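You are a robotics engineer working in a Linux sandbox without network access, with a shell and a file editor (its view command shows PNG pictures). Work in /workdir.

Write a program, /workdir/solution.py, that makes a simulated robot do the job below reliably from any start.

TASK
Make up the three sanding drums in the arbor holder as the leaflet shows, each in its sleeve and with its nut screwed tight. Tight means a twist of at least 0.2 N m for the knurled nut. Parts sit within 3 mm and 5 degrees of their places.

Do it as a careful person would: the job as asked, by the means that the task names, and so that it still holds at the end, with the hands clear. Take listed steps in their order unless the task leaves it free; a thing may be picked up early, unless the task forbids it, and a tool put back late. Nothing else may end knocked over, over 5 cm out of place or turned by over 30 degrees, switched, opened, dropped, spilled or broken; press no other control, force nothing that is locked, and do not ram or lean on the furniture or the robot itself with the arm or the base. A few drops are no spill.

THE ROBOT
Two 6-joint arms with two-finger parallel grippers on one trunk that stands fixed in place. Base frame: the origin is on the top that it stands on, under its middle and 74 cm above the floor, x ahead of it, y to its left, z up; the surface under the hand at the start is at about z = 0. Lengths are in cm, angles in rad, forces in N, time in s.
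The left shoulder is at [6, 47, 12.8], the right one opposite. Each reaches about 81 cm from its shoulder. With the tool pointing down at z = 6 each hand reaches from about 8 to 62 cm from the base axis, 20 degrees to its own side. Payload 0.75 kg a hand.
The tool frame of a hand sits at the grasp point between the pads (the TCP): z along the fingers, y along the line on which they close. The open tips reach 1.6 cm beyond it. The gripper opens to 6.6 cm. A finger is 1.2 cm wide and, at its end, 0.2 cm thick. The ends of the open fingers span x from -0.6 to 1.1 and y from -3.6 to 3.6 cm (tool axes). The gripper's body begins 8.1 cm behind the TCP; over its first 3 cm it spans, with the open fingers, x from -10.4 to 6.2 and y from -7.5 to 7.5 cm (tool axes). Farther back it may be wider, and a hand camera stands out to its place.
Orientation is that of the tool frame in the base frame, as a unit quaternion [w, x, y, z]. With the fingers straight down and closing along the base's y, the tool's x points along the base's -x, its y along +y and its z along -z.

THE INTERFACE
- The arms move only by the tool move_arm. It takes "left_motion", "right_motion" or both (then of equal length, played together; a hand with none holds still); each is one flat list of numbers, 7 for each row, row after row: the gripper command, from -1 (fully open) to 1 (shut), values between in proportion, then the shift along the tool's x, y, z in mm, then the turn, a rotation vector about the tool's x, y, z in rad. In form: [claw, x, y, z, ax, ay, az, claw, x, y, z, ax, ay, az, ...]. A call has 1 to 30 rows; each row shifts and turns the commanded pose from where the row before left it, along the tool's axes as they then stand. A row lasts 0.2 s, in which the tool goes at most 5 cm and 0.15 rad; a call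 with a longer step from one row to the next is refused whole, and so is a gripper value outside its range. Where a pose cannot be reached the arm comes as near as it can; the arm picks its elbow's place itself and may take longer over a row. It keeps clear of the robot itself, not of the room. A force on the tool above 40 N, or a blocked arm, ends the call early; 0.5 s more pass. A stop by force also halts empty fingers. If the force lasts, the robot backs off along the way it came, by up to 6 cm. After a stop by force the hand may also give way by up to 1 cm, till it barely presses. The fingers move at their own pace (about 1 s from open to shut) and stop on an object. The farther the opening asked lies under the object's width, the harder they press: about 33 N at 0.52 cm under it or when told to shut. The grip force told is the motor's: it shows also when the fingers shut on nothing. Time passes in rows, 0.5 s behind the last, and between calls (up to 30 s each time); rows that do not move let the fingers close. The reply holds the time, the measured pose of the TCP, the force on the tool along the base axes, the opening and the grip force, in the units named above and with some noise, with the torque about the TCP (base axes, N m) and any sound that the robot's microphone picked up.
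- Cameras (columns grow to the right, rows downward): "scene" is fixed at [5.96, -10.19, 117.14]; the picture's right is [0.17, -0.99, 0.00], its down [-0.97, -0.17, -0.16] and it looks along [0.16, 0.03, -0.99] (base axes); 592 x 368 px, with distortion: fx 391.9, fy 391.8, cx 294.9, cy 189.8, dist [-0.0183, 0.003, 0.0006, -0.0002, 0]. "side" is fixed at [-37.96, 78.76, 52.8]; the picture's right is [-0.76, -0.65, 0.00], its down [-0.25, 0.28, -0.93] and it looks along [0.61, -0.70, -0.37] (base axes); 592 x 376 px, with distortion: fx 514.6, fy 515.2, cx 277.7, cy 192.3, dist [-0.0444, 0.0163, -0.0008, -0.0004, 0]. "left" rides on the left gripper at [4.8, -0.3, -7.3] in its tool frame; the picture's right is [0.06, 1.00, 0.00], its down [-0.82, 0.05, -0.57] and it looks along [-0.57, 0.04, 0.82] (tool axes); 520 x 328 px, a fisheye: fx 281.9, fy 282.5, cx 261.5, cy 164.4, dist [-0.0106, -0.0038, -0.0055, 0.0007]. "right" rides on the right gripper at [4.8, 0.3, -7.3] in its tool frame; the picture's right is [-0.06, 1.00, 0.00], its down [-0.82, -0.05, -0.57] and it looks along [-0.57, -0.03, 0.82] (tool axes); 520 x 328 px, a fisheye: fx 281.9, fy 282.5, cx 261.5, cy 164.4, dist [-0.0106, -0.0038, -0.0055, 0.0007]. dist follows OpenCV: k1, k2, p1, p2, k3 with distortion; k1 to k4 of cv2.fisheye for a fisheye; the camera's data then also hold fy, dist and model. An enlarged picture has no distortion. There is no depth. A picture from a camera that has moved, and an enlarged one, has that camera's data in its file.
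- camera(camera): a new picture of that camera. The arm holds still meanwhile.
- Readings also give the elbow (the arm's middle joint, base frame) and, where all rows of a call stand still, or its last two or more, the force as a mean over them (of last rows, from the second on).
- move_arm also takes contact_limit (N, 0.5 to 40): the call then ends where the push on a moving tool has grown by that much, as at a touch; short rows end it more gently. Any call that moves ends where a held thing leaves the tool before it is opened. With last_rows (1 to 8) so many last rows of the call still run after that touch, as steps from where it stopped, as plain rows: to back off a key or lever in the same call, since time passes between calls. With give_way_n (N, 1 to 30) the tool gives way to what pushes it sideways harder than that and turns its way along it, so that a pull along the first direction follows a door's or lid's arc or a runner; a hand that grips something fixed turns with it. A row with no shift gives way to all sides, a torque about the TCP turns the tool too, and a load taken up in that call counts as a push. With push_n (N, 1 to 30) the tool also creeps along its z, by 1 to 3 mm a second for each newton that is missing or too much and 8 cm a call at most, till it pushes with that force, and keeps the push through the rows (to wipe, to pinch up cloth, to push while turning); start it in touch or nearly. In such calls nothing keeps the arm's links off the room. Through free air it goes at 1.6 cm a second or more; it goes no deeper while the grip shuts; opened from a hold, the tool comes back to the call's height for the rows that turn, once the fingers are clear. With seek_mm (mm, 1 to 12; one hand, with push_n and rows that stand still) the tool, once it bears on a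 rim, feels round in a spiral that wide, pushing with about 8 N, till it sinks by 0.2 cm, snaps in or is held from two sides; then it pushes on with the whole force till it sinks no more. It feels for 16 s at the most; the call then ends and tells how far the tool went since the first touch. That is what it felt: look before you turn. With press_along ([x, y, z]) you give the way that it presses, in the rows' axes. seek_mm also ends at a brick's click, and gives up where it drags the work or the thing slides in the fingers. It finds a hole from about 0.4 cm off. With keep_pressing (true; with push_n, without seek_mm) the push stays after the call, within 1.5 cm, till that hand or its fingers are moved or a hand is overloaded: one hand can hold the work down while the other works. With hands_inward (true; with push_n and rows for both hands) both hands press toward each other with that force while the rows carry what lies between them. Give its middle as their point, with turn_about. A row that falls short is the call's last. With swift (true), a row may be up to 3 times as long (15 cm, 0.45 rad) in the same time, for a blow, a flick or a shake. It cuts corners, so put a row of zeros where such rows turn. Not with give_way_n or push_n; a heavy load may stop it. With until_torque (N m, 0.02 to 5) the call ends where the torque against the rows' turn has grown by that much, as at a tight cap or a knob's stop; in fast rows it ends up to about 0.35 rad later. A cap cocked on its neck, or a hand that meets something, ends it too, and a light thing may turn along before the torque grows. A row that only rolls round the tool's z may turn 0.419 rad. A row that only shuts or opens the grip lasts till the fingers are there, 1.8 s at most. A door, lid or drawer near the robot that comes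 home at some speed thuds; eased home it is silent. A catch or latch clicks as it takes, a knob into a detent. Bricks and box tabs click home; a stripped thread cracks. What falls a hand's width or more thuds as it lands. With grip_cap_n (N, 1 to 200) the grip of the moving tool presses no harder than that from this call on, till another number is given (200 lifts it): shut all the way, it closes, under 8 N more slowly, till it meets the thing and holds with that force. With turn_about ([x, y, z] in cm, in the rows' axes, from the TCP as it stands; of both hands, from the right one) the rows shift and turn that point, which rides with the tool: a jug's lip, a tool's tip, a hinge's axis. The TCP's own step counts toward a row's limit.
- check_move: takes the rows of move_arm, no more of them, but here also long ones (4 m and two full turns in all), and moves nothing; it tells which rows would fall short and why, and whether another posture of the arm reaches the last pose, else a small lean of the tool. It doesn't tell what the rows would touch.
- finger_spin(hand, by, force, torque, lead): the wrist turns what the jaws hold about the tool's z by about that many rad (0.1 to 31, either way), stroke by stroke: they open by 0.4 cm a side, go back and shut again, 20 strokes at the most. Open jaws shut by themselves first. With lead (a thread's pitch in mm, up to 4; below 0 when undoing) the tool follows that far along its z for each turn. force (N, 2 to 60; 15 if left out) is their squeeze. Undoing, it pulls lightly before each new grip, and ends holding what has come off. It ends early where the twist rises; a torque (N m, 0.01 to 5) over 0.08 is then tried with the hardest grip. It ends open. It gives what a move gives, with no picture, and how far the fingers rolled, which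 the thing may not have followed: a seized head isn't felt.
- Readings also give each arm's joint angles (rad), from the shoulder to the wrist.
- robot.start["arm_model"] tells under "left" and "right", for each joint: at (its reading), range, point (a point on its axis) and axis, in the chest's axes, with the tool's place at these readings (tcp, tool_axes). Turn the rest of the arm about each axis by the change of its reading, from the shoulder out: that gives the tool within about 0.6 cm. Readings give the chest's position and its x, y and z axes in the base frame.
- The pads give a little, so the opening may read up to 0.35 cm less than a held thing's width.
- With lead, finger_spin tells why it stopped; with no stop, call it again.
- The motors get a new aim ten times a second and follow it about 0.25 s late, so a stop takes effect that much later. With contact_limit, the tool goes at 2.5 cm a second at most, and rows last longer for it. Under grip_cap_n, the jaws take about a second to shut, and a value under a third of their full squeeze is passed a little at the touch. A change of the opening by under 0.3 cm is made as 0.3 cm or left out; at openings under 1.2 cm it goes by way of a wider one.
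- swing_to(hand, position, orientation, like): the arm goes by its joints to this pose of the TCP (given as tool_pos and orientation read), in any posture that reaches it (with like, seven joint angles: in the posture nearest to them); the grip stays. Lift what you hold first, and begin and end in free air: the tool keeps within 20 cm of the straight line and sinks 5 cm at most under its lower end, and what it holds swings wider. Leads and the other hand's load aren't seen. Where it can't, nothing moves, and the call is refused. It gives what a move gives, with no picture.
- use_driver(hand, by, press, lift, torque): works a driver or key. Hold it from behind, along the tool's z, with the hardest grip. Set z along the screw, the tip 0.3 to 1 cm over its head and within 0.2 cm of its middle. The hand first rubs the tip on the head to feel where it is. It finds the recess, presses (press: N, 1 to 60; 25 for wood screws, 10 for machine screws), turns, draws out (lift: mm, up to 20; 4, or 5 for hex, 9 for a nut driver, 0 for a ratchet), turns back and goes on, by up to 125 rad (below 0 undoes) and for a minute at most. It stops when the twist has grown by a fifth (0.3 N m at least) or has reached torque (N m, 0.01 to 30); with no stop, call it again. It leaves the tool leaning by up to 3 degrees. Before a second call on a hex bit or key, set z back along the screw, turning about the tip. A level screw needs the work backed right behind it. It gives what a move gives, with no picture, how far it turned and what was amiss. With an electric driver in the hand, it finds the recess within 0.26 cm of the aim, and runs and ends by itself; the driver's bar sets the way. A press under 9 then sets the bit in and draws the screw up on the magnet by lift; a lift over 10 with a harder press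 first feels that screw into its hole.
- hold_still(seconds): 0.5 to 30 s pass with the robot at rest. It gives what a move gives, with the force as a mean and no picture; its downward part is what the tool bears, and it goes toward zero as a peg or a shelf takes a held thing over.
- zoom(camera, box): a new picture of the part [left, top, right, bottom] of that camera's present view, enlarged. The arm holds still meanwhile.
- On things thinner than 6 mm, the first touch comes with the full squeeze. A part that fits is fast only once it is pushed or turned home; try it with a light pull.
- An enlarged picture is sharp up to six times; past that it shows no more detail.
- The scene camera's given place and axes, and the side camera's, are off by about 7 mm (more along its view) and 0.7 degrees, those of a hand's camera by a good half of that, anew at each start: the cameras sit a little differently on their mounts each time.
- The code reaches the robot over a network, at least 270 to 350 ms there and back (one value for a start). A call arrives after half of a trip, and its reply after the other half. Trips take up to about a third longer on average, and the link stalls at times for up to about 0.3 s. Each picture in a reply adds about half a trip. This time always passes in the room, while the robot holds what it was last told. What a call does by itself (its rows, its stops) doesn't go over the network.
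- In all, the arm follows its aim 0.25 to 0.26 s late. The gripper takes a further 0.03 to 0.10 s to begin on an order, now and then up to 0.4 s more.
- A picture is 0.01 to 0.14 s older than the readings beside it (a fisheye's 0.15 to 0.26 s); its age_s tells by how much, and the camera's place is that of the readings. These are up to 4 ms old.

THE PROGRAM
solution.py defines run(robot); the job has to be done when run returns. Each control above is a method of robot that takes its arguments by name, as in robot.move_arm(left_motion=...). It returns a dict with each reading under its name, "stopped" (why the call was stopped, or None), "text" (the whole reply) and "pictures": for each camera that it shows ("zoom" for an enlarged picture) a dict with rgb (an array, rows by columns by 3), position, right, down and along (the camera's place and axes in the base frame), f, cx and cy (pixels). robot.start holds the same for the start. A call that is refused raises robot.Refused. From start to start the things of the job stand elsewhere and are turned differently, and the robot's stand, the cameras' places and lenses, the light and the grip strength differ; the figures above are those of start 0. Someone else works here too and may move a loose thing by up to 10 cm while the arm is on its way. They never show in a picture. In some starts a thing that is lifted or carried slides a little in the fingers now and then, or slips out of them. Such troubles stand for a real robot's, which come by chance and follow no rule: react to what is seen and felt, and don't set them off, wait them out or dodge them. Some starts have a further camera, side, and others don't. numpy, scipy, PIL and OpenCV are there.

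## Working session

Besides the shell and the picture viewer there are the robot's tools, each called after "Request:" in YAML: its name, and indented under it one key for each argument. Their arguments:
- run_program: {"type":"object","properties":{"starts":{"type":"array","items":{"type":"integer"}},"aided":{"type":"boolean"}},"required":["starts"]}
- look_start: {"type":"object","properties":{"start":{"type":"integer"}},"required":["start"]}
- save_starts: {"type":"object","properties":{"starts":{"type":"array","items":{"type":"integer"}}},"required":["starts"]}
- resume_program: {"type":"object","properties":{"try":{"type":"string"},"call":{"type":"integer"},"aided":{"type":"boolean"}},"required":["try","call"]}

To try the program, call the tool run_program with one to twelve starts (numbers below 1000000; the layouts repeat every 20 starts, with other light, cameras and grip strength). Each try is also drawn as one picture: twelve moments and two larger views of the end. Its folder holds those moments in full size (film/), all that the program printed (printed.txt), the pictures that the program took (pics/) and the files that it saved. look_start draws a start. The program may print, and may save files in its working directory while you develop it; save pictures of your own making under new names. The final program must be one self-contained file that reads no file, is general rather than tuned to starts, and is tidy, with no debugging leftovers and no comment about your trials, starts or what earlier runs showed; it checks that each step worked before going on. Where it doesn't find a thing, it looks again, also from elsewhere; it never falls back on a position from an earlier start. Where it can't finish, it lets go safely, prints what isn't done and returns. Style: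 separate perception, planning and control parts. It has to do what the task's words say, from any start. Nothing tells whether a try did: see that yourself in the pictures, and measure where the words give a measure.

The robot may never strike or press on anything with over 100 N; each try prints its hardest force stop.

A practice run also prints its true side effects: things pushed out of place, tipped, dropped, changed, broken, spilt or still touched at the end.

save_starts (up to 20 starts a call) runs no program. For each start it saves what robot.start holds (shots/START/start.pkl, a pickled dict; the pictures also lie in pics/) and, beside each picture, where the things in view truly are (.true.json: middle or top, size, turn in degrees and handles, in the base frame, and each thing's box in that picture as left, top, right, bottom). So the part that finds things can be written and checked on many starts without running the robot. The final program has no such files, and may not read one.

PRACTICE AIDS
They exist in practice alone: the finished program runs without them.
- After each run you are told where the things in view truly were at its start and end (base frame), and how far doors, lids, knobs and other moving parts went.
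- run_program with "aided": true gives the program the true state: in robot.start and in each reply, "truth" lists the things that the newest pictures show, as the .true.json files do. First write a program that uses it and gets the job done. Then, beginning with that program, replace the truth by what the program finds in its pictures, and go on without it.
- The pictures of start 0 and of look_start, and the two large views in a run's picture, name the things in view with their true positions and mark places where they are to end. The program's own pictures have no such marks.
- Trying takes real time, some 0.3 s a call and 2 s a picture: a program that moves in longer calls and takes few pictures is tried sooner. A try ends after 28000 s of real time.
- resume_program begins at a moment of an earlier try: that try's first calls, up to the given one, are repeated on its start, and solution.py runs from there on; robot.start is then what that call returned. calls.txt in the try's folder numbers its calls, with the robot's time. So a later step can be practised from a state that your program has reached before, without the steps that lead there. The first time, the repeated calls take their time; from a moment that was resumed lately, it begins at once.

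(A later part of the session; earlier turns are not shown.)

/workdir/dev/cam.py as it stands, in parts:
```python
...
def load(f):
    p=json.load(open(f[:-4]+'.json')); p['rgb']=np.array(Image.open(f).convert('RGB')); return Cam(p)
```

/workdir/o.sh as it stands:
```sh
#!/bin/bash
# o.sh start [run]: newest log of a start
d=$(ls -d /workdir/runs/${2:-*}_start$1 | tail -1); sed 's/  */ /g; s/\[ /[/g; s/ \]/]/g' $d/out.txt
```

Request:
run_program:
  starts: [9,2,3]
  aided: true

```text
start 9: the program ran to its end; ended at 1522 s after 1037 calls; force stops 0; side effects: none; picture: runs/023_start9/film.png
truly, at the start (base frame, cm): arbor middle [20.5, 27.0, 5.0], turned -90.0 degrees; small rubber drum middle [42.5, 32.6, 2.7], turned 113.0 degrees; small sanding sleeve middle [27.3, -13.0, 2.5], turned 18.0 degrees; arbor middle [20.5, 21.5, 5.0], turned -73.0 degrees; medium rubber drum middle [25.6, 39.3, 2.7], turned 72.0 degrees; medium sanding sleeve middle [33.3, -31.7, 2.5], turned -51.0 degrees; arbor middle [20.5, 16.0, 5.0], turned -56.0 degrees; large rubber drum middle [44.4, 6.5, 2.7], turned 151.0 degrees; large sanding sleeve middle [36.1, -18.8, 2.5], turned 154.0 degrees; knurled nut middle [24.2, -22.3, 0.7], turned 41.0 degrees; knurled nut middle [16.0, -12.1, 0.7], turned -99.0 degrees; knurled nut middle [20.2, 9.8, 0.7], turned 16.0 degrees; leaflet middle [60.4, 7.2, 13.3], turned -87.0 degrees
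truly, at the end (base frame, cm): arbor middle [32.6, 18.5, 5.4], turned -97.0 degrees; small rubber drum middle [32.6, 18.5, 6.1], turned 75.0 degrees; small sanding sleeve middle [32.6, 18.5, 6.2], turned 36.0 degrees; arbor middle [32.6, 9.0, 5.4], turned -96.0 degrees; medium rubber drum middle [32.6, 9.1, 6.1], turned -37.0 degrees; medium sanding sleeve middle [32.6, 9.1, 6.2], turned -87.0 degrees; arbor middle [32.6, -0.5, 5.4], turned -37.0 degrees; large rubber drum middle [32.6, -0.5, 6.2], turned 154.0 degrees; large sanding sleeve middle [32.6, -0.5, 6.2], turned 159.0 degrees; knurled nut middle [32.6, 9.0, 9.5], turned 21.0 degrees; knurled nut middle [32.6, -0.5, 9.5], turned -117.0 degrees; knurled nut middle [32.6, 18.5, 9.5], turned 25.0 degrees; locker door middle [27.0, -81.2, 3.7], turned -93.0 degrees; locker door middle [8.0, -81.2, 3.7], turned -88.0 degrees; stile middle [43.0, -90.9, 0.9], turned 1.0 degrees
The three sanding drums are made up.

start 2: the program ran to its end; ended at 623 s after 342 calls; force stops 0; side effects: none; picture: runs/023_start2/film.png
truly, at the start (base frame, cm): arbor middle [15.5, 12.0, 5.0], turned -90.0 degrees; small rubber drum middle [33.3, 13.5, 2.7], turned -2.0 degrees; small sanding sleeve middle [24.6, -29.0, 2.5], turned -120.0 degrees; arbor middle [15.5, 6.5, 5.0], turned -73.0 degrees; medium rubber drum middle [9.7, -7.7, 2.7], turned 91.0 degrees; medium sanding sleeve middle [2.4, -24.4, 2.5], turned -137.0 degrees; arbor middle [15.5, 1.0, 5.0], turned -56.0 degrees; large rubber drum middle [29.0, 20.5, 2.7], turned -39.0 degrees; large sanding sleeve middle [37.7, -17.5, 2.5], turned -156.0 degrees; knurled nut middle [40.8, -3.8, 0.7], turned -115.0 degrees; knurled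 nut middle [33.0, -24.8, 0.7], turned -144.0 degrees; knurled nut middle [19.4, -7.6, 0.7], turned 42.0 degrees; leaflet middle [54.5, -10.5, 13.3], turned -90.0 degrees
truly, at the end (base frame, cm): arbor middle [27.6, 3.5, 5.4], turned -89.0 degrees; small rubber drum middle [40.9, 5.7, 1.4], turned 47.0 degrees; small sanding sleeve middle [24.6, -29.0, 2.5], turned -120.0 degrees; arbor middle [27.6, -6.0, 5.4], turned -90.0 degrees; medium rubber drum middle [27.6, -5.9, 6.2], turned 68.0 degrees; medium sanding sleeve middle [2.4, -24.4, 2.5], turned -137.0 degrees; arbor middle [27.6, -15.5, 5.4], turned -90.0 degrees; large rubber drum middle [29.0, 20.5, 2.7], turned -39.0 degrees; large sanding sleeve middle [37.7, -17.5, 2.5], turned -156.0 degrees; knurled nut middle [40.8, -3.8, 0.7], turned -115.0 degrees; knurled nut middle [33.0, -24.8, 0.7], turned -144.0 degrees; knurled nut middle [19.4, -7.6, 0.7], turned 42.0 degrees; locker door middle [22.0, -96.2, 3.7], turned -93.0 degrees
Stopped: the small drum is nowhere to be seen.
Not done: the small drum is not fitted, the large drum is not fitted, the small sleeve is not fitted, the medium sleeve is not fitted, the large sleeve is not fitted, the small nut is not fitted, the medium nut is not fitted, the large nut is not fitted

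start 3: the program ran to its end; ended at 1303 s after 882 calls; force stops 0; side effects: none; picture: runs/023_start3/film.png
truly, at the start (base frame, cm): arbor middle [10.5, 12.0, 5.0], turned -90.0 degrees; small rubber drum middle [34.8, 13.9, 2.7], turned -172.0 degrees; small sanding sleeve middle [30.7, -11.4, 2.5], turned -8.0 degrees; arbor middle [10.5, 6.5, 5.0], turned -73.0 degrees; medium rubber drum middle [32.8, -0.4, 2.7], turned 108.0 degrees; medium sanding sleeve middle [7.8, -20.2, 2.5], turned -4.0 degrees; arbor middle [10.5, 1.0, 5.0], turned -56.0 degrees; large rubber drum middle [22.1, 22.8, 2.7], turned -167.0 degrees; large sanding sleeve middle [22.1, -28.5, 2.5], turned -10.0 degrees; knurled nut middle [26.0, 15.5, 0.7], turned -146.0 degrees; knurled nut middle [9.1, -8.7, 0.7], turned 54.0 degrees; knurled nut middle [33.5, -22.9, 0.7], turned 95.0 degrees; leaflet middle [49.7, -5.7, 13.3], turned -95.0 degrees
truly, at the end (base frame, cm): arbor middle [22.6, 3.5, 5.4], turned 85.0 degrees; small rubber drum middle [22.6, 3.5, 6.1], turned -21.0 degrees; small sanding sleeve middle [22.6, 3.5, 6.2], turned 72.0 degrees; arbor middle [22.6, -6.0, 5.4], turned 144.0 degrees; medium rubber drum middle [22.5, -6.0, 6.1], turned -96.0 degrees; medium sanding sleeve middle [22.6, -6.0, 6.2], turned 148.0 degrees; arbor middle [22.6, -15.5, 5.4], turned -158.0 degrees; large rubber drum middle [22.6, -15.5, 6.2], turned 65.0 degrees; large sanding sleeve middle [22.7, -15.5, 6.2], turned -68.0 degrees; knurled nut middle [22.6, 3.5, 9.5], turned 12.0 degrees; knurled nut middle [22.6, -15.5, 9.5], turned -44.0 degrees; knurled nut middle [22.6, -6.0, 9.5], turned -109.0 degrees; locker door middle [17.0, -96.2, 3.7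], turned -93.0 degrees
The three sanding drums are made up.
```

```bash
cd /workdir && ./o.sh 2 | grep -v "lower \[\|settle\|holder" | tail -32 | cut -c1-200; for s in 9 3; do ./o.sh $s | grep "TROUBLE\|MISSED\|SCREWED\|STOPPED\|=====\|END" | cut -c1-150; done
```

```text
[104 210s] hold arbor [-0.86 0.31 -0.19 0.14 -0.09 -0.] 298 314 gap 0.690
[104 210s] turn 18.000 0.809 0.431
[106 214s] hold arbor [-0.04 -0.01 -0.11 -0.01 0.18 0.] 300 312 gap 0.690
[106 214s] turn 16.500 1.185 0.622
[121 230s] hold arbor [-0.79 -0.15 0.12 -0.18 0.74 -0.] 293 315 gap 0.690
[121 230s] left 0.020
[125 235s] seated small arbor [0.68 -0.56 0.34 -0.02 -0.15 -0.] 395 425
[125 235s] ===== arbor medium right 0.350 None 0.298
[131 252s] sight arbor <[14.43 5.74 0.39] tilt 0.1 yaw 0> moved [-0.01 0.01 -0.02] 436 464
[134 255s] sight arbor <[14.43 5.78 0.34] tilt 0.2 yaw 0> moved [0. 0.04 -0.05] 412 429
[137 261s] gap 0.690 width 0.800
[139 264s] hold arbor [-0.09 -0.23 0.42 -0.04 -0.17 0.] 288 306 gap 0.690
[139 264s] turn -3.000 0.802 0.430
[141 267s] hold arbor [0.01 -0.02 -0.03 -0.04 0.06 0.] 287 307 gap 0.690
[141 267s] turn -3.000 1.113 0.581
[154 281s] hold arbor [-1.6 0.05 0.29 0. 1.58 -0.] 273 306 gap 0.690
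[154 281s] left 0.015
[158 287s] seated medium arbor [0.34 0.35 0.39 -0.12 0.04 0.] 367 414
[158 287s] ===== drum medium right 0.200 None 0.036
[161 293s] sight medium drum <[8.74 -8.51 -0.] tilt 0.0 yaw -0> moved [0.03 0.06 -0.08] 415 475
[163 295s] sight medium drum <[8.66 -8.59 -0.03] tilt 0.2 yaw 0> moved [-0.08 -0.08 -0.03] 401 463
[167 303s] gap 3.630 width 3.800
[169 305s] hold medium drum [0.7 -0.25 -0.18 -0.19 0.01 -0.] 368 403 gap 3.630
[171 309s] hold medium drum [-0.02 0.01 0.03 -0. -0. -0.] 327 405 gap 3.630
[190 330s] hold medium drum [-1.06 -0.02 0.4 -0.07 1.65 -0.] 315 365 gap 3.730
[190 330s] left -0.021
[194 335s] seated medium drum [-0.4 0.92 0.72 0.16 -0.07 0.] 390 447
[194 335s] ===== drum small left 0.200 None 0.009
[199 350s] sight small drum <[30.21 11.6 0.07] tilt 0.1 yaw -0> moved [-2.05 -1.3 0.03] 13 361
[199 350s] TROUBLE the small drum is not where it was
[340 617s] TROUBLE the small drum is nowhere to be seen
[342 623s] END real 450.852 cpu 39.323
[64 133s] ===== arbor small left 0.350 None 0.406
[92 175s] ===== arbor medium left 0.350 None 0.289
[123 218s] ===== arbor large left 0.350 None 0.288
[151 258s] ===== drum medium left 0.200 None 0.405
[184 306s] ===== drum large left 0.200 None 0.053
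[187 311s] TROUBLE the large drum is not where it was
[206 324s] ===== drum large right 0.200 None 0.301
[240 382s] ===== drum small left 0.200 None 0.044
[279 439s] ===== sleeve medium right 0.350 None 0.661
[316 494s] ===== sleeve small left 0.350 None 0.605
[353 555s] ===== sleeve large right 0.200 None 0.035
[394 613s] ===== nut large right 0.000 None 0.131
[425 657s] ===== tighten large nut right
[545 832s] SCREWED True 0.280 1.200 -0.011
[545 832s] ===== nut small left 0.000 None 0.063
[575 883s] ===== tighten small nut left
[749 1116s] STOPPED move_arm stopped in row 1 (left hand): the held thing left the tool; the commanded pose is now the measured one
[749 1116s] TROUBLE the left wrist was stopped
[753 1121s] ===== tighten small nut left
[783 1162s] SCREWED True 0.240 1.250 -0.007
[783 1162s] ===== nut medium right 0.000 [13. -3. 0.] 2.589
[809 1202s] ===== nut medium left 0.000 None 0.062
[842 1256s] ===== tighten medium nut left
[1035 1516s] SCREWED True 0.240 6.850 0.060
[1037 1522s] END real 1730.805 cpu 55.438
[64 137s] ===== arbor large right 0.350 None 0.512
[91 182s] ===== arbor small left 0.350 None 0.096
[126 236s] ===== arbor medium left 0.350 None 0.324
[157 282s] ===== drum large left 0.500 None 2.027
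[199 342s] ===== drum small left 0.200 None 0.011
[237 394s] ===== drum medium left 0.200 None 0.010
[271 439s] ===== sleeve small right 0.200 None 0.722
[308 499s] ===== sleeve large right 0.200 None 0.287
[345 547s] ===== sleeve medium right 0.200 None 0.184
[380 592s] ===== nut large right 0.000 None 0.046
[411 634s] ===== tighten large nut right
[540 814s] SCREWED True 0.250 1.200 -0.023
[540 814s] ===== nut medium right 0.000 None 0.279
[569 856s] ===== tighten medium nut right
[711 1054s] SCREWED True 0.250 3.450 0.053
[711 1054s] ===== nut small left 0.000 None 0.012
[743 1105s] ===== tighten small nut left
[880 1296s] SCREWED True 0.270 3.350 0.066
[882 1302s] END real 1513.350 cpu 59.474
```

View /workdir/runs/023_start2/film.png

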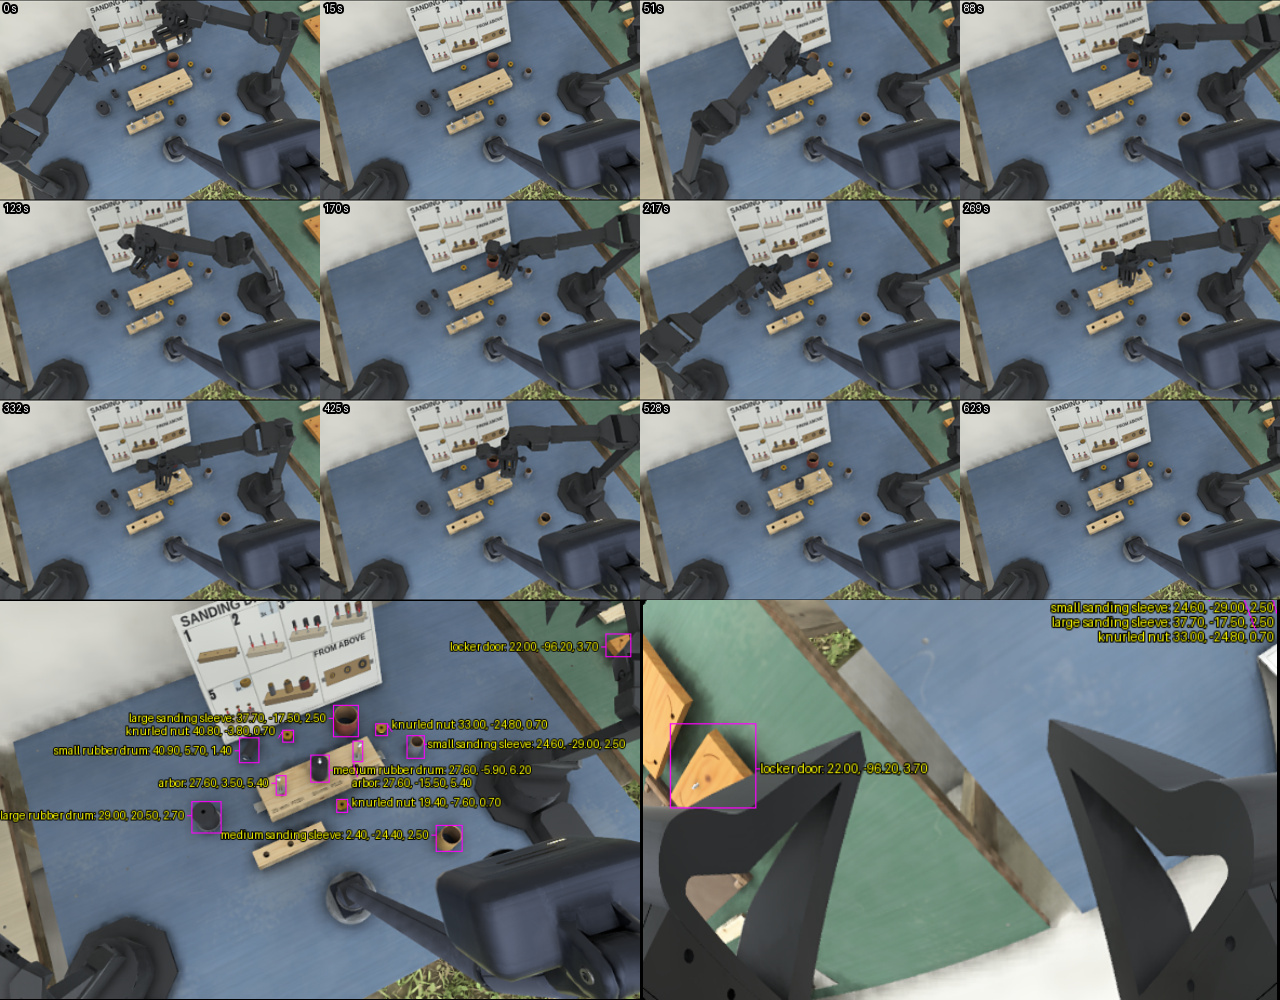

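```bash
cd /workdir && cat > dev/moves.py <<'EOF'
"""moves.py run: when things truly moved"""
import sys,pickle,glob,numpy as np
d=sorted(glob.glob('/workdir/runs/'+sys.argv[1]))[-1]; start,log=pickle.load(open(d+'/log.pkl','rb')); pat=sys.argv[2]
last=None
for c,(n,_,kw,r) in enumerate([(0,0,0,start)]+log):
    for t in r.get('truth') or []:
        if pat in t['name']:
            p=np.array(t['centre'])
            if last is None or np.abs(p-last).max()>0.25: print(c,n,r.get('clock'),t['name'],p,{k:v for k,v in t.items() if k in('yaw','tilt','size','foot_top_z')}); last=p
EOF
python3 dev/moves.py 023_start2 "small rubber"; python3 dev/moves.py 023_start9 "large rubber" | head -4; ./o.sh 2 | head -22 | cut -c1-160; python3 -c "
import pickle
s,l=pickle.load(open('/workdir/runs/023_start2/log.pkl','rb'))
print([ (c+1,e[0],e[2].get('camera'),'truth' in e[3]) for c,e in enumerate(l[:14])]); print(s['truth'][1])"
```

```text
0 0 0.0 small rubber drum [33.3 13.5  2.7] {'size': [3.0, 3.0, 5.3], 'yaw': -2.0, 'tilt': 0, 'foot_top_z': [0.0, 5.3]}
197 move_arm 348.3 small rubber drum [38.3  8.3  3. ] {'size': [3.0, 3.0, 5.3], 'yaw': 3.0, 'tilt': 33, 'foot_top_z': [-0.3, 6.4]}
198 move_arm 349.5 small rubber drum [40.9  5.7  1.4] {'size': [3.0, 3.0, 5.3], 'yaw': 47.0, 'tilt': 93, 'foot_top_z': [-0.9, 3.6]}
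0 0 0.0 large rubber drum [44.4  6.5  2.7] {'size': [5.5, 5.5, 5.3], 'yaw': 151.0, 'tilt': 0, 'foot_top_z': [0.0, 5.3]}
186 move_arm 310.7 large rubber drum [43.9 -0.5  2.7] {'size': [5.5, 5.5, 5.3], 'yaw': 155.0, 'tilt': 0, 'foot_top_z': [0.0, 5.3]}
216 move_arm 351.2 large rubber drum [43.7 -0.7  5.7] {'size': [5.5, 5.5, 5.3], 'yaw': 155.0, 'tilt': 0, 'foot_top_z': [3.0, 8.3]}
218 move_arm 354.9 large rubber drum [32.7 -0.6 14.1] {'size': [5.5, 5.5, 5.3], 'yaw': 164.0, 'tilt': 1, 'foot_top_z': [11.4, 16.8]}
[5 11s] patch 0.877 <[26.3 -6.97 0.] tilt 0.0 yaw 1>
[5 11s] patch 0.979 <[14.62 5.62 0.] tilt 0.0 yaw 0>
[5 11s] patch 0.916 <[46.35 -11.54 0.] tilt 0.0 yaw -1>
[6 11s] block <[26.65 -6.71 1.08] tilt 0.0 yaw 0> 347 374
[6 11s] patch 0.910 <[25.88 -6.62 0.] tilt 0.0 yaw 0>
[6 11s] patch 0.977 <[14.38 5.88 0.] tilt 0.0 yaw 0>
[6 11s] patch 0.966 <[45.38 -11.38 0.] tilt 0.0 yaw 0>
[7 11s] block <[14.44 5.72 0.] tilt 0.0 yaw 0> 166 178
[20 11s] found large sleeve [36.86 -18.18 -0.08] 0.970
[20 11s] found medium sleeve [1.54 -25.36 -0.05] 0.932
[20 11s] found small sleeve [23.84 -29.75 -0.06] 0.911
[20 11s] found small drum [32.26 12.91 0.04] 0.794
[20 11s] found medium drum [8.71 -8.57 0.08] 0.772
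[20 11s] found large drum [27.85 19.85 0.17] 0.764
[20 11s] found nut [32.1 -25.4 0.03] 0.762
[20 11s] found nut [39.76 -4.33 0.03] 0.731
[20 11s] found nut [18.51 -8.41 -0.02] 0.718
[22 32s] holder 5.259 [12.46 12.22 -6.09 1.13 -0.65 -2.42] 252 262
[24 36s] holder 1.417 [5.56 -1.15 0.27 -0.22 -0.2 -1.13] 263 295
[26 42s] holder 0.390 [1.82 -0.62 -0.94 -0.35 -0.15 -0.05] 278 290
[28 47s] holder 0.176 [0.4 -0.64 0.48 0.02 -0.05 -0.05] 276 320
[30 51s] holder 0.118 [-0.15 -0.45 0.28 -0.15 -0.01 -0.02] 223 263
[(1, 'move_arm', None, True), (2, 'swing_to', None, True), (3, 'move_arm', None, True), (4, 'swing_to', None, True), (5, 'camera', 'scene', True), (6, 'zoom', 'scene', True), (7, 'zoom', 'scene', True), (8, 'camera', 'scene', True), (9, 'zoom', 'scene', True), (10, 'zoom', 'scene', True), (11, 'zoom', 'scene', True), (12, 'zoom', 'scene', True), (13, 'zoom', 'scene', True), (14, 'zoom', 'scene', True)]
{'name': 'small rubber drum', 'centre': [33.3, 13.5, 2.7], 'size': [3.0, 3.0, 5.3], 'yaw': -2.0, 'tilt': 0, 'foot_top_z': [0.0, 5.3]}
```

```bash
cd /workdir && cat > dev/tw.py <<'EOF'
"""tw.py run: twist per stroke"""
import sys,glob,re
d=sorted(glob.glob('/workdir/runs/'+sys.argv[1]))[-1]; row=[]; last=''
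for l in open(d+'/out.txt'):
    l=re.sub(r' +',' ',l).replace('[ ','[').replace(' ]',']')
    if ' roll ' in l:
        w=l.split(); row.append(int(round(100*float(w[5])))); last=l[l.index('F'):].strip()
    elif ' nut [' in l or 'tighten' in l or 'SCREWED' in l or 'TROUBLE' in l:
        if row: print('      ',*row,'|',last); row=[]
        print(l.strip()[:110])
EOF
python3 dev/tw.py 023_start9; python3 - <<'EOF'
import pickle
for s in (9,3):
    st,l=pickle.load(open(f'/workdir/runs/023_start{s}/log.pkl','rb'))
    print(s,[max(e[3].get(h+'_grip_force',0) for e in l) for h in('left','right')])
EOF
```

```text
[20 10s] found nut [21.28 12.4 -0.01] 0.853
[20 10s] found nut [16.82 -9.45 -0.01] 0.711
[20 10s] found nut [24.88 -19.67 -0.02] 0.707
[187 311s] TROUBLE the large drum is not where it was
[408 632s] hold nut [1.02 -0.59 -0.1 0.17 0.18 0.] 170 175 gap 2.500
[410 637s] hold nut [0.08 0.01 -0.25 0.08 0.13 0.] 173 175 gap 2.500
[419 647s] hold nut [-0.39 -0.03 0.02 0.01 1.19 -0.] 167 174 gap 2.500
[425 657s] seated large nut [-0.84 -0.64 7.56 -0.56 0.06 0.] 196 229
[425 657s] ===== tighten large nut right
[430 668s] nut [-1.41 -0.61 6.75] 0.006 0.904 tool [-0.26 2.19 62.15] idle 0.010
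       6 4 10 | F [1.4 2. 4.3] gap 2.500 [0.21 0.01 1.83]
[443 688s] nut [-1.16 -0.17 5.66] 0.014 0.952 tool [-1. -1.58 26.93] idle 0.050
       -1 3 5 | F [0.3 -1. 2.9] gap 2.460 [0.13 0.04 1.79]
[456 708s] nut [-1.2 -0.15 4.56] 0.011 0.965 tool [-1.64 -2. 23.84] idle 0.020
       8 7 7 | F [-0.4 -0.3 0.2] gap 2.430 [0.01 0.03 1.87]
[466 725s] nut [-1.04 0.11 3.72] 0.009 0.961 tool [-1.06 0.63 24.54] idle 0.050
       3 2 2 | F [1.5 1.4 0.1] gap 2.500 [0.06 -0.03 1.97]
[477 742s] nut [-1.16 -0.27 2.57] 0.014 0.991 tool [0.65 0.45 25.98] idle 0.050
       6 0 -1 | F [-0.6 -1.7 2.3] gap 2.500 [0.23 0.05 1.83]
[489 761s] nut [-1.01 -0.32 1.7] 0.012 0.917 tool [-0.22 -0.49 23.35] idle 0.040
       1 4 4 | F [-0.1 -2.4 1.4] gap 2.460 [0.12 0.05 1.84]
[500 778s] nut [-0.99 -0.17 0.24] 0.016 0.952 tool [-1.21 -1.6 19.87] idle 0.040
       2 5 5 5 -4 1 -3 6 6 4 6 2 2 2 5 1 6 9 16 19 18 24 26 15 19 14 12 1 17 20 21 25 28 22 6 20 | F [1.5 1.5 7.4] gap 2.370 [-0.54 -0.09 1.92]
[544 829s] nut [-1.08 -0.43 -0.11] 0.014 0.873 tool [-5.58 1.89 20.96] idle 0.070
[545 832s] SCREWED True 0.280 1.200 -0.011
[558 860s] hold nut [-0.03 -0.11 -0.52 -0.07 0.39 -0.] 172 177 gap 2.500
[560 864s] hold nut [-0.1 -0. 0.02 -0.12 0.41 0.] 167 176 gap 2.500
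[569 873s] hold nut [-0.68 0.01 1.15 -0.05 3.02 0.] 167 175 gap 2.500
[575 883s] seated small nut [-1.28 0.35 7.42 -0.27 0.63 0.] 184 229
[575 883s] ===== tighten small nut left
[580 894s] nut [-1.29 0.44 7.24] 0.017 0.874 tool [-0.44 -1.38 62.13] idle 0.090
       -1 -3 -1 | F [0.1 -1. 6.2] gap 2.500 [0.09 0.12 1.81]
[593 914s] nut [-0.8 0.21 5.79] 0.017 0.917 tool [-1.42 2.71 25.48] idle 0.050
       -2 2 0 | F [-0.8 -0.4 0.3] gap 2.500 [0.24 0.15 1.88]
[603 930s] nut [-0.81 0.37 4.73] 0.016 0.917 tool [-2.72 2.84 23.99] idle 0.050
       0 3 4 | F [1.2 -2.1 2.2] gap 2.460 [0.24 0.05 1.85]
[613 947s] nut [-1.11 0.2 3.46] 0.015 0.925 tool [-3.52 2.72 23.01] idle 0.040
       4 5 8 | F [0.2 0.1 1.5] gap 2.460 [0.3 0.04 1.86]
[623 963s] nut [-1.19 0.5 2.56] 0.013 0.917 tool [-4.17 2.11 21.81] idle 0.080
       0 -1 1 | F [-1. -1.7 6.6] gap 2.500 [0.06 0.1 1.8]
[636 983s] nut [-0.78 0.37 1.54] 0.016 0.917 tool [-1.63 2.52 20.34] idle 0.090
       1 2 1 0 | F [0.2 -1.2 2.9] gap 2.500 [0.17 0.11 1.76]
[647 1000s] nut [-1.14 0.45 0.35] 0.018 0.922 tool [-1.36 2.38 19.28] idle 0.060
       0 3 -2 3 3 4 3 -1 3 1 4 3 0 1 1 5 11 13 14 18 14 13 17 16 17 18 11 7 0 -3 0 6 15 14 21 14 18 19 11 10 2 -6 2 3 18 12 14 21 15 6 5 | F [3.4 -3.5 -0.5] gap 2.460 [-0.06 0.06 1.79]
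[705 1066s] nut [-1.05 0.65 -0.01] 0.020 0.930 tool [-0.81 1.11 18.66] idle 0.090
       0 3 17 9 8 5 8 0 -5 -5 -2 10 17 16 17 15 18 13 9 6 -8 -3 4 5 9 8 8 14 14 12 14 7 6 17 10 5 -1 13 -7 | F [10.6 -4.4 -0.5] gap 1.950 [-1.21 0.07 1.61]
[749 1116s] TROUBLE the left wrist was stopped
[753 1121s] ===== tighten small nut left
[758 1130s] nut [-0.92 0.45 0.52] 0.010 0.852 tool [0.79 -1.18 56.95] idle 0.050
       10 20 18 14 15 15 13 11 -1 -5 5 5 7 24 | F [3.4 -3.7 2.1] gap 2.460 [0.21 -0.06 1.71]
[782 1158s] nut [-0.9 0.43 -0.07] 0.018 0.926 tool [0.72 2.43 17.41] idle 0.070
[783 1162s] SCREWED True 0.240 1.250 -0.007
[799 1186s] hold nut [0.87 -0.58 0.34 0.25 0.2 -0.] 169 172 gap 2.460
[801 1191s] hold nut [-0.03 0.03 0.07 0.1 0.03 0.] 170 172 gap 2.460
[823 1230s] hold nut [-0.78 -0.05 -0.38 0.01 0.33 -0.] 183 187 gap 2.530
[825 1235s] hold nut [0.04 -0.11 -0.29 -0.23 0.33 -0.] 177 187 gap 2.530
[836 1246s] hold nut [-0.53 0.1 0.52 0.11 2.03 0.] 181 188 gap 2.530
[842 1256s] seated medium nut [-0.45 -0.03 7.11 -0.43 -0.01 0.] 210 229
[842 1256s] ===== tighten medium nut left
[847 1268s] nut [-0.41 0.2 7.77] 0.003 0.904 tool [0.4 -2.18 62.51] idle 0.050
       1 0 -2 | F [-0.8 0.4 5.6] gap 2.460 [0.19 0.08 1.89]
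[860 1288s] nut [-0.09 0.07 6.12] 0.008 0.943 tool [-1.87 1.49 26.29] idle 0.030
       1 4 5 | F [0. -0.1 5.4] gap 2.460 [0.21 0.03 1.93]
[871 1305s] nut [-0.35 -0.04 5.12] 0.011 0.939 tool [-1.36 0.64 25.93] idle 0.060
       0 2 4 | F [-0.4 -1.6 7.1] gap 2.500 [0.1 0.05 1.8]
[884 1325s] nut [-0.16 -0.12 4.02] 0.009 0.952 tool [-0.9 0.56 23.63] idle 0.050
       3 3 7 | F [-1.6 -1.1 0.6] gap 2.460 [0.11 0.1 1.89]
[895 1342s] nut [-0.12 0.18 3.08] 0.008 0.934 tool [-0.42 1.16 23.22] idle 0.070
       3 1 -3 | F [0.2 -1. 0.4] gap 2.430 [0.13 0.05 1.84]
[905 1359s] nut [-0.09 0.12 2.] 0.007 0.956 tool [-0.74 0.76 21.73] idle 0.040
       3 8 4 | F [-2.1 0.8 1.5] gap 2.500 [0.15 -0.01 1.94]
[917 1378s] nut [-0.38 0.24 0.98] 0.008 0.957 tool [-0.97 1.01 21.94] idle 0.070
       -2 4 3 11 7 8 7 13 12 11 15 13 13 9 -7 -7 2 4 12 14 18 16 11 17 17 9 11 5 -2 -5 1 11 | F [2.5 -4.6 1.7] gap 2.460 [-0.14 0.12 1.84]
[958 1426s] nut [-0.18 -0.07 0.28] 0.014 0.935 tool [1.65 0.23 19.36] idle 0.070
       13 17 16 10 6 -8 -5 2 1 14 16 15 17 16 13 7 -1 -2 -1 2 12 15 13 15 12 13 6 -2 -6 -1 1 14 11 15 14 16 11 10 -6 -8 0 6 10 17 12 16 13 6 -2 -3 -3 7 9 | F [1.5 -1.3 0.4] gap 2.430 [0.06 0.04 1.74]
[1021 1498s] nut [-0.18 -0.04 0.35] 0.013 0.948 tool [0.39 0.22 18.1] idle 0.010
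       18 21 21 24 | F [0.7 -1.3 -0.4] gap 2.430 [0.11 0.02 1.97]
[1034 1513s] nut [-0.14 -0.01 0.6] 0.012 0.930 tool [0.09 0.66 20.34] idle 0.070
[1035 1516s] SCREWED True 0.240 6.850 0.060
9 [26.9, 26.8]
3 [30.6, 30.8]
```

```bash
cd /workdir && python3 dev/tw.py 023_start3 | grep -A1 "nut \[[^]]* -\?0\.[0-9]*\]\|SCREWED" | cut -c1-260; ./o.sh 1 021 | grep "tighten\|gripped\| nut \[" | sed -n 1,70p | awk '{ if ($3=="tighten") printf "%s/%s/%s ", $4,$8,$14; else print "\n"$0}' | cut -c1-1500
```

```text
[20 10s] found nut [33.22 -22.93 0.01] 0.706
[20 10s] found nut [8.79 -8.85 0.01] 0.660
[20 10s] found nut [25.62 15.47 0.01] 0.655
[390 607s] hold nut [0.43 -0.32 0.36 0.22 0.11 0.] 170 177 gap 2.520
[392 611s] hold nut [-0.04 0.04 0.24 0.08 -0.18 0.] 169 177 gap 2.520
[405 624s] hold nut [-1.38 0.06 10.15 0.01 1.18 0.] 157 165 gap 2.350
[411 634s] seated large nut [-0.06 -0.35 7.97 -0.46 0.1 0.] 186 228
[411 634s] ===== tighten large nut right
--
[494 761s] nut [-0.3 -0.39 0.12] 0.015 0.921 tool [-0.61 -0.31 19.52] idle 0.020
       8 5 7 7 7 5 7 6 5 6 6 2 6 6 6 3 7 5 14 7 10 12 13 19 15 21 25 18 23 19 16 9 4 1 4 6 17 | F [1.6 2.6 3.4] gap 2.430 [-0.02 -0.03 1.78]
[539 811s] nut [-0.24 -0.49 -0.23] 0.013 0.930 tool [-0.2 1.14 17.79] idle 0.060
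[540 814s] SCREWED True 0.250 1.200 -0.023
[554 835s] hold nut [0.65 -0.17 -0.55 0.26 0.13 -0.] 165 166 gap 2.470
[556 840s] hold nut [-0.1 -0.01 0.11 0.1 0.25 -0.] 162 168 gap 2.470
[563 847s] hold nut [-0.25 0.03 0.05 0.07 1.46 0.] 163 168 gap 2.470
[569 856s] seated medium nut [0.31 0.17 8.06 -0.61 -0.24 0.] 198 229
[569 856s] ===== tighten medium nut right
--
[684 1021s] nut [-0.05 -0.05 0.36] 0.008 0.930 tool [0.04 0.92 16.56] idle 0.060
       4 4 12 13 14 12 19 17 18 10 9 -1 0 7 17 11 25 | F [2.1 5. 4.4] gap 2.450 [0.3 -0.07 1.96]
[710 1051s] nut [-0.47 -0.39 0.53] 0.004 0.930 tool [-2.62 2.32 17.44] idle 0.020
[711 1054s] SCREWED True 0.250 3.450 0.053
[724 1080s] hold nut [-0.83 -0.23 0.23 -0.07 0.33 0.] 173 176 gap 2.520
[726 1084s] hold nut [-0.12 0.04 0.17 0.02 0.15 0.] 166 174 gap 2.520
[737 1095s] hold nut [-1.13 0.03 5.16 -0.22 3.1 -0.] 177 185 gap 2.530
[743 1105s] seated small nut [-0.41 0.27 7.47 -0.28 -0.15 -0.] 195 230
[743 1105s] ===== tighten small nut left
--
[861 1272s] nut [-0.83 0.24 0.64] 0.018 0.900 tool [-0.66 0.73 19.11] idle 0.020
       17 16 10 7 1 1 11 8 22 27 | F [0.5 -3.2 2.9] gap 2.450 [0.19 -0.11 1.84]
[879 1292s] nut [-1.07 -0.03 0.66] 0.019 0.913 tool [1.64 1.1 18.46] idle 0.020
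[880 1296s] SCREWED True 0.270 3.350 0.066

[410 618s] hold nut [-0.01 0.26 0.16 0.21 0.19 -0.] 116 172 gap 2.500

[412 624s] hold nut [-0.11 -0. 0.05 0.04 0.21 0.] 113 170 gap 2.500

[431 678s] nut [-0.29 0.43 7.16] 0.012 0.638 tool [-1.46 1.22 24.73] T -0.070

[439 688s] gripped [0.12 -0.05 2.14] 2.430 [4. 5. 0.2]

[446 700s] nut [-0.33 0.5 6.85] 0.011 0.633 tool [-2.32 -0.36 30.57] T -0.040

[449 705s] gripped [0.38 0.05 1.58] 2.460 [3. 4.2 -0.3]

[456 717s] nut [-0.53 0.28 5.21] 0.012 0.611 tool [-2.06 -2.28 26.71] T -0.050

[459 721s] gripped [0.24 0.01 1.92] 2.460 [1. 0.9 0.4]

[466 733s] nut [-0.25 0.69 4.07] 0.012 0.629 tool [-2.76 0.31 29.99] T -0.060

[469 738s] gripped [0.27 0.08 1.89] 2.500 [1.3 2.2 4.9]

[476 749s] nut [-0.31 0.5 3.15] 0.010 0.668 tool [-1.98 -2.17 21.34] T -0.030

[477 752s] gripped [0.41 0. 1.87] 2.500 [-3.2 -2.6 -0.6]

[484 764s] nut [-0.51 0.59 1.94] 0.010 0.618 tool [-1.8 -1.12 27.02] T -0.050

[487 768s] gripped [0.16 -0.06 1.91] 2.460 [0.3 0.6 4.2]

[494 780s] nut [-0.79 -0.12 0.82] 0.019 0.629 tool [-1.3 0.17 25.39] T -0.070

[503 790s] gripped [0.31 0.02 2.01] 2.460 [-1.6 -1.7 0.2]

[510 801s] nut [-0.49 0.11 0.19] 0.022 0.648 tool [-8.3 1.73 21.04] T -0.040

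[514 807s] gripped [0.21 -0.09 1.97] 2.430 [-2.3 -1. 0.]
-2.560/0.290/2.430 -2.529/0.320/2.430 -2.496/0.370/2.460 -2.473/0.420/2.460 -2.438/0.360/2.460 -2.410/0.320/2.460 -2.379/0.310/2.500 -2.351/0.330/2.500 -2.314/0.300/2.500 -2.290/0.290/2.500 -2.253/0.220/2.500 -2.224/0.280/2.500 -2.196/0.190/2.500 -2.166/0.210/2.500 -2.135/0.180/2.460 -2.105/0.140/2.460 -1.963/0.420/2.460 -1.932/0.400/2.460 -1.899/0.380/2.460 -1.869/0.300/2.460 -1.838/0.330/2.500 -1.806/0.290/2.500 -1.775/0.310/2.500 -1.744/0.220/2.500 -1.721/0.260/2.500 -1.684/0.220/2.500 -1.653/0.240/2.500 -1.625/0.170/2.500 -1.592/0.180/2.460 -1.562/0.150/2.460 -1.534/0.110/2.460 -1.393/0.460/2.460 -1.367/0.440/2.460 -1.333/0.430/2.460 -1.299/0.410/2.500 -1.267/0.330/2.500 -1.237/0.340/2.500 -1.206/0.320/2.500 -1.171/0.250/2.500 -1.147/0.230/2.500 -1.119/0.260/2.500 -1.087/0.230/2.500 -1.052/0.180/2.460 -1.019/0.160/2.460 -0.991/0.100/2.460 -0.850/0.390/2.430 -0.824/0.390/2.430 -0.784/0.290/2.460 -0.757/0.360/2.460 -0.730/0.300/2.460 -0.700/0.320/2.460 -0.670/0.270/2.500 
```

```bash
cd /workdir && cat > dev/yaws.py <<'EOF'
"""yaws.py run side first last: true turn of the arbor and nut under the hand"""
import sys,pickle,glob,numpy as np
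d=sorted(glob.glob('/workdir/runs/'+sys.argv[1]))[-1]; side=sys.argv[2]; start,log=pickle.load(open(d+'/log.pkl','rb'))
for c in range(int(sys.argv[3]),int(sys.argv[4])+1):
    n,_,kw,r=log[c-1]
    if side+'_tool_pos' not in r: continue
    p=np.array(r[side+'_tool_pos']); o=''
    for t in r.get('truth') or []:
        if np.linalg.norm(np.array(t['centre'][:2])-p[:2])<4.5: o+=' %s %d/%d/%.1f'%(t['name'].split()[-1],t['yaw'],t['tilt'],t['centre'][2])
    print(c,'q6 %.0f'%np.degrees(r[side+'_joint angles'][6]),'T %.2f'%r[side+'_wrist_torque'][2],'Fz',r[side+'_contact_force'][2],r[side+'_finger_gap'],r[side+'_grip_force'],o)
EOF
python3 dev/yaws.py 023_start9 left 919 962;  python3 dev/yaws.py 023_start9 right 515 545
```

```text
919 q6 155 T -0.05 Fz -0.7 4.38 0.0  arbor -37/0/5.4 drum 27/0/6.2 sleeve -22/0/6.2 nut -114/0/9.6
920 q6 155 T -0.06 Fz 2.2 2.5 25.9  arbor -37/0/5.4 drum 27/0/6.2 sleeve -21/0/6.2 nut -114/0/9.6
921 q6 155 T -0.01 Fz 5.7 2.5 26.1  arbor -37/0/5.4 drum 27/0/6.2 sleeve -21/0/6.2 nut -114/0/9.6
922 q6 47 T 0.05 Fz 5.3 2.5 26.2  arbor -36/1/5.4 drum 27/1/6.2 sleeve -21/1/6.2 nut 138/1/9.5
923 q6 17 T 0.11 Fz 5.0 2.5 26.2  arbor -36/1/5.4 drum 27/1/6.2 sleeve -21/1/6.2 nut 107/1/9.5
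924 q6 8 T 0.10 Fz 2.6 2.5 26.4  arbor -36/1/5.4 drum 27/1/6.2 sleeve -21/1/6.2 nut 99/1/9.5
925 q6 -0 T 0.18 Fz 2.7 2.5 25.8  arbor -38/1/5.4 drum 26/1/6.2 sleeve -23/1/6.2 nut 90/1/9.5
926 q6 -3 T 0.14 Fz 3.7 2.5 26.4  arbor -40/1/5.4 drum 24/1/6.2 sleeve -24/1/6.2 nut 87/1/9.5
927 q6 -12 T 0.15 Fz 2.1 2.5 25.9  arbor -44/0/5.4 drum 20/0/6.2 sleeve -29/0/6.2 nut 81/0/9.5
928 q6 -21 T 0.14 Fz 0.5 2.5 25.9  arbor -44/0/5.4 drum 19/0/6.2 sleeve -29/0/6.2 nut 80/0/9.5
929 q6 -29 T 0.20 Fz 3.6 2.43 26.4  arbor -46/0/5.4 drum 17/0/6.2 sleeve -31/0/6.2 nut 79/0/9.5
930 q6 -32 T 0.19 Fz 1.4 2.43 26.1  arbor -47/0/5.4 drum 16/0/6.2 sleeve -32/0/6.2 nut 77/0/9.5
931 q6 -35 T 0.18 Fz 4.7 2.43 25.6  arbor -48/0/5.4 drum 15/0/6.2 sleeve -34/0/6.2 nut 76/0/9.5
932 q6 -38 T 0.22 Fz 1.2 2.43 26.3  arbor -50/0/5.4 drum 13/0/6.2 sleeve -35/0/6.2 nut 74/0/9.5
933 q6 -41 T 0.20 Fz 5.4 2.43 25.8  arbor -51/0/5.4 drum 11/0/6.2 sleeve -37/0/6.2 nut 72/0/9.5
934 q6 -43 T 0.20 Fz 1.1 2.46 26.6  arbor -53/0/5.4 drum 9/0/6.2 sleeve -39/0/6.2 nut 70/0/9.5
935 q6 -46 T 0.16 Fz 4.4 2.46 26.2  arbor -56/0/5.4 drum 7/0/6.2 sleeve -42/0/6.2 nut 67/0/9.5
936 q6 -55 T 0.00 Fz -0.3 2.43 26.5  arbor -64/0/5.4 drum -2/0/6.2 sleeve -51/0/6.2 nut 58/0/9.5
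937 q6 -63 T 0.00 Fz 0.8 2.43 26.6  arbor -74/0/5.4 drum -12/0/6.2 sleeve -60/0/6.2 nut 49/0/9.5
938 q6 -72 T 0.09 Fz 0.2 2.43 26.0  arbor -83/0/5.4 drum -21/0/6.2 sleeve -69/0/6.2 nut 40/0/9.5
939 q6 -81 T 0.11 Fz 0.9 2.43 26.2  arbor -92/0/5.4 drum -29/0/6.2 sleeve -78/0/6.2 nut 31/0/9.5
940 q6 -89 T 0.19 Fz 1.0 2.43 25.9  arbor -100/1/5.4 drum -38/1/6.2 sleeve -86/1/6.2 nut 23/1/9.5
941 q6 -92 T 0.21 Fz 0.2 2.43 26.4  arbor -103/1/5.4 drum -41/1/6.2 sleeve -89/1/6.2 nut 20/1/9.5
942 q6 -95 T 0.25 Fz -0.4 2.43 26.3  arbor -105/0/5.4 drum -43/0/6.2 sleeve -91/0/6.2 nut 17/0/9.5
943 q6 -98 T 0.23 Fz 1.1 2.43 25.7  arbor -107/0/5.4 drum -45/0/6.2 sleeve -94/0/6.2 nut 15/0/9.5
944 q6 -100 T 0.18 Fz -0.3 2.43 26.1  arbor -109/0/5.4 drum -47/0/6.2 sleeve -96/0/6.2 nut 13/0/9.5
945 q6 -104 T 0.24 Fz 2.1 2.43 25.9  arbor -111/0/5.4 drum -49/0/6.2 sleeve -98/0/6.2 nut 10/0/9.5
946 q6 -106 T 0.24 Fz 0.0 2.46 25.8  arbor -113/0/5.4 drum -51/0/6.2 sleeve -99/0/6.2 nut 9/0/9.5
947 q6 -109 T 0.16 Fz 1.2 2.46 26.1  arbor -115/0/5.4 drum -54/0/6.2 sleeve -102/0/6.2 nut 6/0/9.5
948 q6 -118 T 0.18 Fz 0.4 2.46 25.7  arbor -120/0/5.4 drum -58/0/6.2 sleeve -107/0/6.2 nut 1/0/9.5
949 q6 -121 T 0.12 Fz 0.5 2.46 25.8  arbor -123/0/5.4 drum -61/0/6.2 sleeve -110/0/6.2 nut -2/0/9.5
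950 q6 -129 T 0.05 Fz 1.5 2.46 25.4  arbor -132/0/5.4 drum -70/0/6.2 sleeve -119/0/6.2 nut -11/0/9.5
951 q6 -138 T 0.02 Fz 0.8 2.46 25.8  arbor -141/1/5.4 drum -79/1/6.2 sleeve -128/1/6.2 nut -20/1/9.5
952 q6 -147 T 0.08 Fz 2.6 2.46 26.0  arbor -150/1/5.4 drum -88/1/6.2 sleeve -137/1/6.2 nut -29/1/9.5
953 q6 -155 T 0.18 Fz 1.7 2.46 26.1  arbor -158/2/5.4 drum -97/2/6.2 sleeve -145/2/6.2 nut -37/2/9.5
954 q6 -155 T 0.04 Fz -4.2 2.46 26.1  arbor -158/1/5.4 drum -97/1/6.2 sleeve -145/1/6.2 nut -37/1/9.5
955 q6 -155 T 0.00 Fz -0.8 4.35 0.1  arbor -153/0/5.4 drum -92/0/6.1 sleeve -141/0/6.2 nut -32/0/9.5
956 q6 163 T -0.01 Fz -0.1 4.35 0.0  arbor -153/0/5.4 drum -92/0/6.1 sleeve -141/0/6.2 nut -32/0/9.5
957 q6 156 T 0.07 Fz 0.1 4.35 0.0  arbor -153/0/5.4 drum -92/0/6.1 sleeve -141/0/6.2 nut -32/0/9.5
959 q6 156 T -0.05 Fz -1.7 4.35 0.0  arbor -153/0/5.4 drum -92/0/6.1 sleeve -141/0/6.2 nut -32/0/9.5
960 q6 156 T -0.06 Fz -1.5 4.35 0.0  arbor -153/0/5.4 drum -92/0/6.1 sleeve -141/0/6.2 nut -32/0/9.5
961 q6 156 T 0.00 Fz -0.7 4.35 0.0  arbor -153/0/5.4 drum -92/0/6.1 sleeve -141/0/6.2 nut -32/0/9.5
962 q6 156 T -0.04 Fz 0.5 2.46 26.5  arbor -153/1/5.4 drum -92/1/6.2 sleeve -141/1/6.2 nut -32/1/9.5
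515 q6 -53 T 0.06 Fz 8.6 2.46 26.0  arbor -34/1/5.4 drum 159/1/6.2 sleeve 164/1/6.2 nut -53/1/9.5
516 q6 -44 T 0.06 Fz 3.0 2.46 26.2  arbor -34/1/5.4 drum 159/1/6.2 sleeve 164/1/6.2 nut -62/1/9.5
517 q6 -35 T 0.06 Fz 2.1 2.46 25.8  arbor -33/1/5.4 drum 160/1/6.2 sleeve 165/1/6.2 nut -71/1/9.5
518 q6 -27 T 0.09 Fz 2.0 2.46 26.0  arbor -33/1/5.4 drum 160/1/6.2 sleeve 165/1/6.2 nut -79/1/9.5
519 q6 -18 T 0.05 Fz 2.2 2.46 25.9  arbor -32/2/5.4 drum 161/2/6.2 sleeve 166/2/6.2 nut -88/2/9.5
520 q6 -10 T 0.10 Fz 1.1 2.46 25.8  arbor -32/2/5.4 drum 161/2/6.2 sleeve 166/2/6.2 nut -96/2/9.5
521 q6 -1 T 0.13 Fz 1.1 2.46 26.2  arbor -31/2/5.4 drum 161/2/6.2 sleeve 166/2/6.2 nut -104/2/9.5
522 q6 7 T 0.20 Fz 5.3 2.46 25.7  arbor -35/1/5.4 drum 158/1/6.2 sleeve 163/1/6.2 nut -110/1/9.5
523 q6 10 T 0.23 Fz 0.3 2.46 26.1  arbor -36/1/5.4 drum 157/1/6.2 sleeve 162/1/6.2 nut -111/1/9.5
524 q6 13 T 0.22 Fz 0.2 2.46 25.8  arbor -38/0/5.4 drum 155/0/6.2 sleeve 160/0/6.2 nut -114/0/9.5
525 q6 16 T 0.28 Fz 1.6 2.46 25.5  arbor -38/0/5.4 drum 154/0/6.2 sleeve 160/0/6.2 nut -116/0/9.5
526 q6 19 T 0.30 Fz 3.2 2.46 25.7  arbor -38/0/5.4 drum 154/0/6.2 sleeve 159/0/6.2 nut -116/0/9.5
527 q6 22 T 0.19 Fz 1.5 2.5 26.2  arbor -38/0/5.4 drum 154/0/6.2 sleeve 159/0/6.2 nut -116/0/9.5
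528 q6 25 T 0.23 Fz 4.2 2.5 25.8  arbor -38/0/5.4 drum 154/0/6.2 sleeve 159/0/6.2 nut -116/0/9.5
529 q6 28 T 0.18 Fz 1.9 2.5 25.7  arbor -38/0/5.4 drum 154/0/6.2 sleeve 159/0/6.2 nut -116/0/9.5
530 q6 30 T 0.16 Fz 1.3 2.5 25.7  arbor -38/0/5.4 drum 154/0/6.2 sleeve 159/0/6.2 nut -117/0/9.5
531 q6 33 T 0.05 Fz 0.5 2.5 26.0  arbor -38/0/5.4 drum 154/0/6.2 sleeve 159/0/6.2 nut -116/0/9.5
532 q6 42 T 0.21 Fz 1.9 2.43 25.9  arbor -38/0/5.4 drum 154/0/6.2 sleeve 159/0/6.2 nut -117/0/9.5
533 q6 45 T 0.24 Fz 4.8 2.43 25.9  arbor -38/0/5.4 drum 154/0/6.2 sleeve 159/0/6.2 nut -117/0/9.5
534 q6 47 T 0.25 Fz 4.8 2.43 25.8  arbor -38/0/5.4 drum 154/0/6.2 sleeve 159/0/6.2 nut -117/0/9.5
535 q6 50 T 0.29 Fz 3.2 2.43 26.6  arbor -38/0/5.4 drum 154/0/6.2 sleeve 159/0/6.2 nut -117/0/9.5
536 q6 53 T 0.32 Fz 4.7 2.46 26.2  arbor -38/0/5.4 drum 154/0/6.2 sleeve 159/0/6.2 nut -117/0/9.5
537 q6 56 T 0.26 Fz 6.0 2.46 26.1  arbor -38/0/5.4 drum 154/0/6.2 sleeve 159/0/6.2 nut -117/0/9.5
538 q6 59 T 0.10 Fz 5.6 2.43 26.0  arbor -38/0/5.4 drum 154/0/6.2 sleeve 159/0/6.2 nut -117/0/9.5
539 q6 67 T 0.24 Fz 7.4 2.37 25.9  arbor -38/0/5.4 drum 154/0/6.2 sleeve 159/0/6.2 nut -117/0/9.5
540 q6 67 T -0.08 Fz 3.2 2.37 26.3  arbor -37/0/5.4 drum 154/0/6.2 sleeve 159/0/6.2 nut -117/0/9.5
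541 q6 67 T -0.04 Fz 0.4 4.38 0.1  arbor -37/0/5.4 drum 154/0/6.2 sleeve 159/0/6.2 nut -117/0/9.5
542 q6 -163 T -0.05 Fz 0.5 4.38 0.0  arbor -37/0/5.4 drum 154/0/6.2 sleeve 159/0/6.2 nut -117/0/9.5
543 q6 -156 T 0.07 Fz -0.3 4.38 0.1  arbor -37/0/5.4 drum 154/0/6.2 sleeve 159/0/6.2 nut -117/0/9.5
545 q6 -156 T 0.05 Fz -2.5 4.38 0.1  arbor -37/0/5.4 drum 154/0/6.2 sleeve 159/0/6.2 nut -117/0/9.5
```

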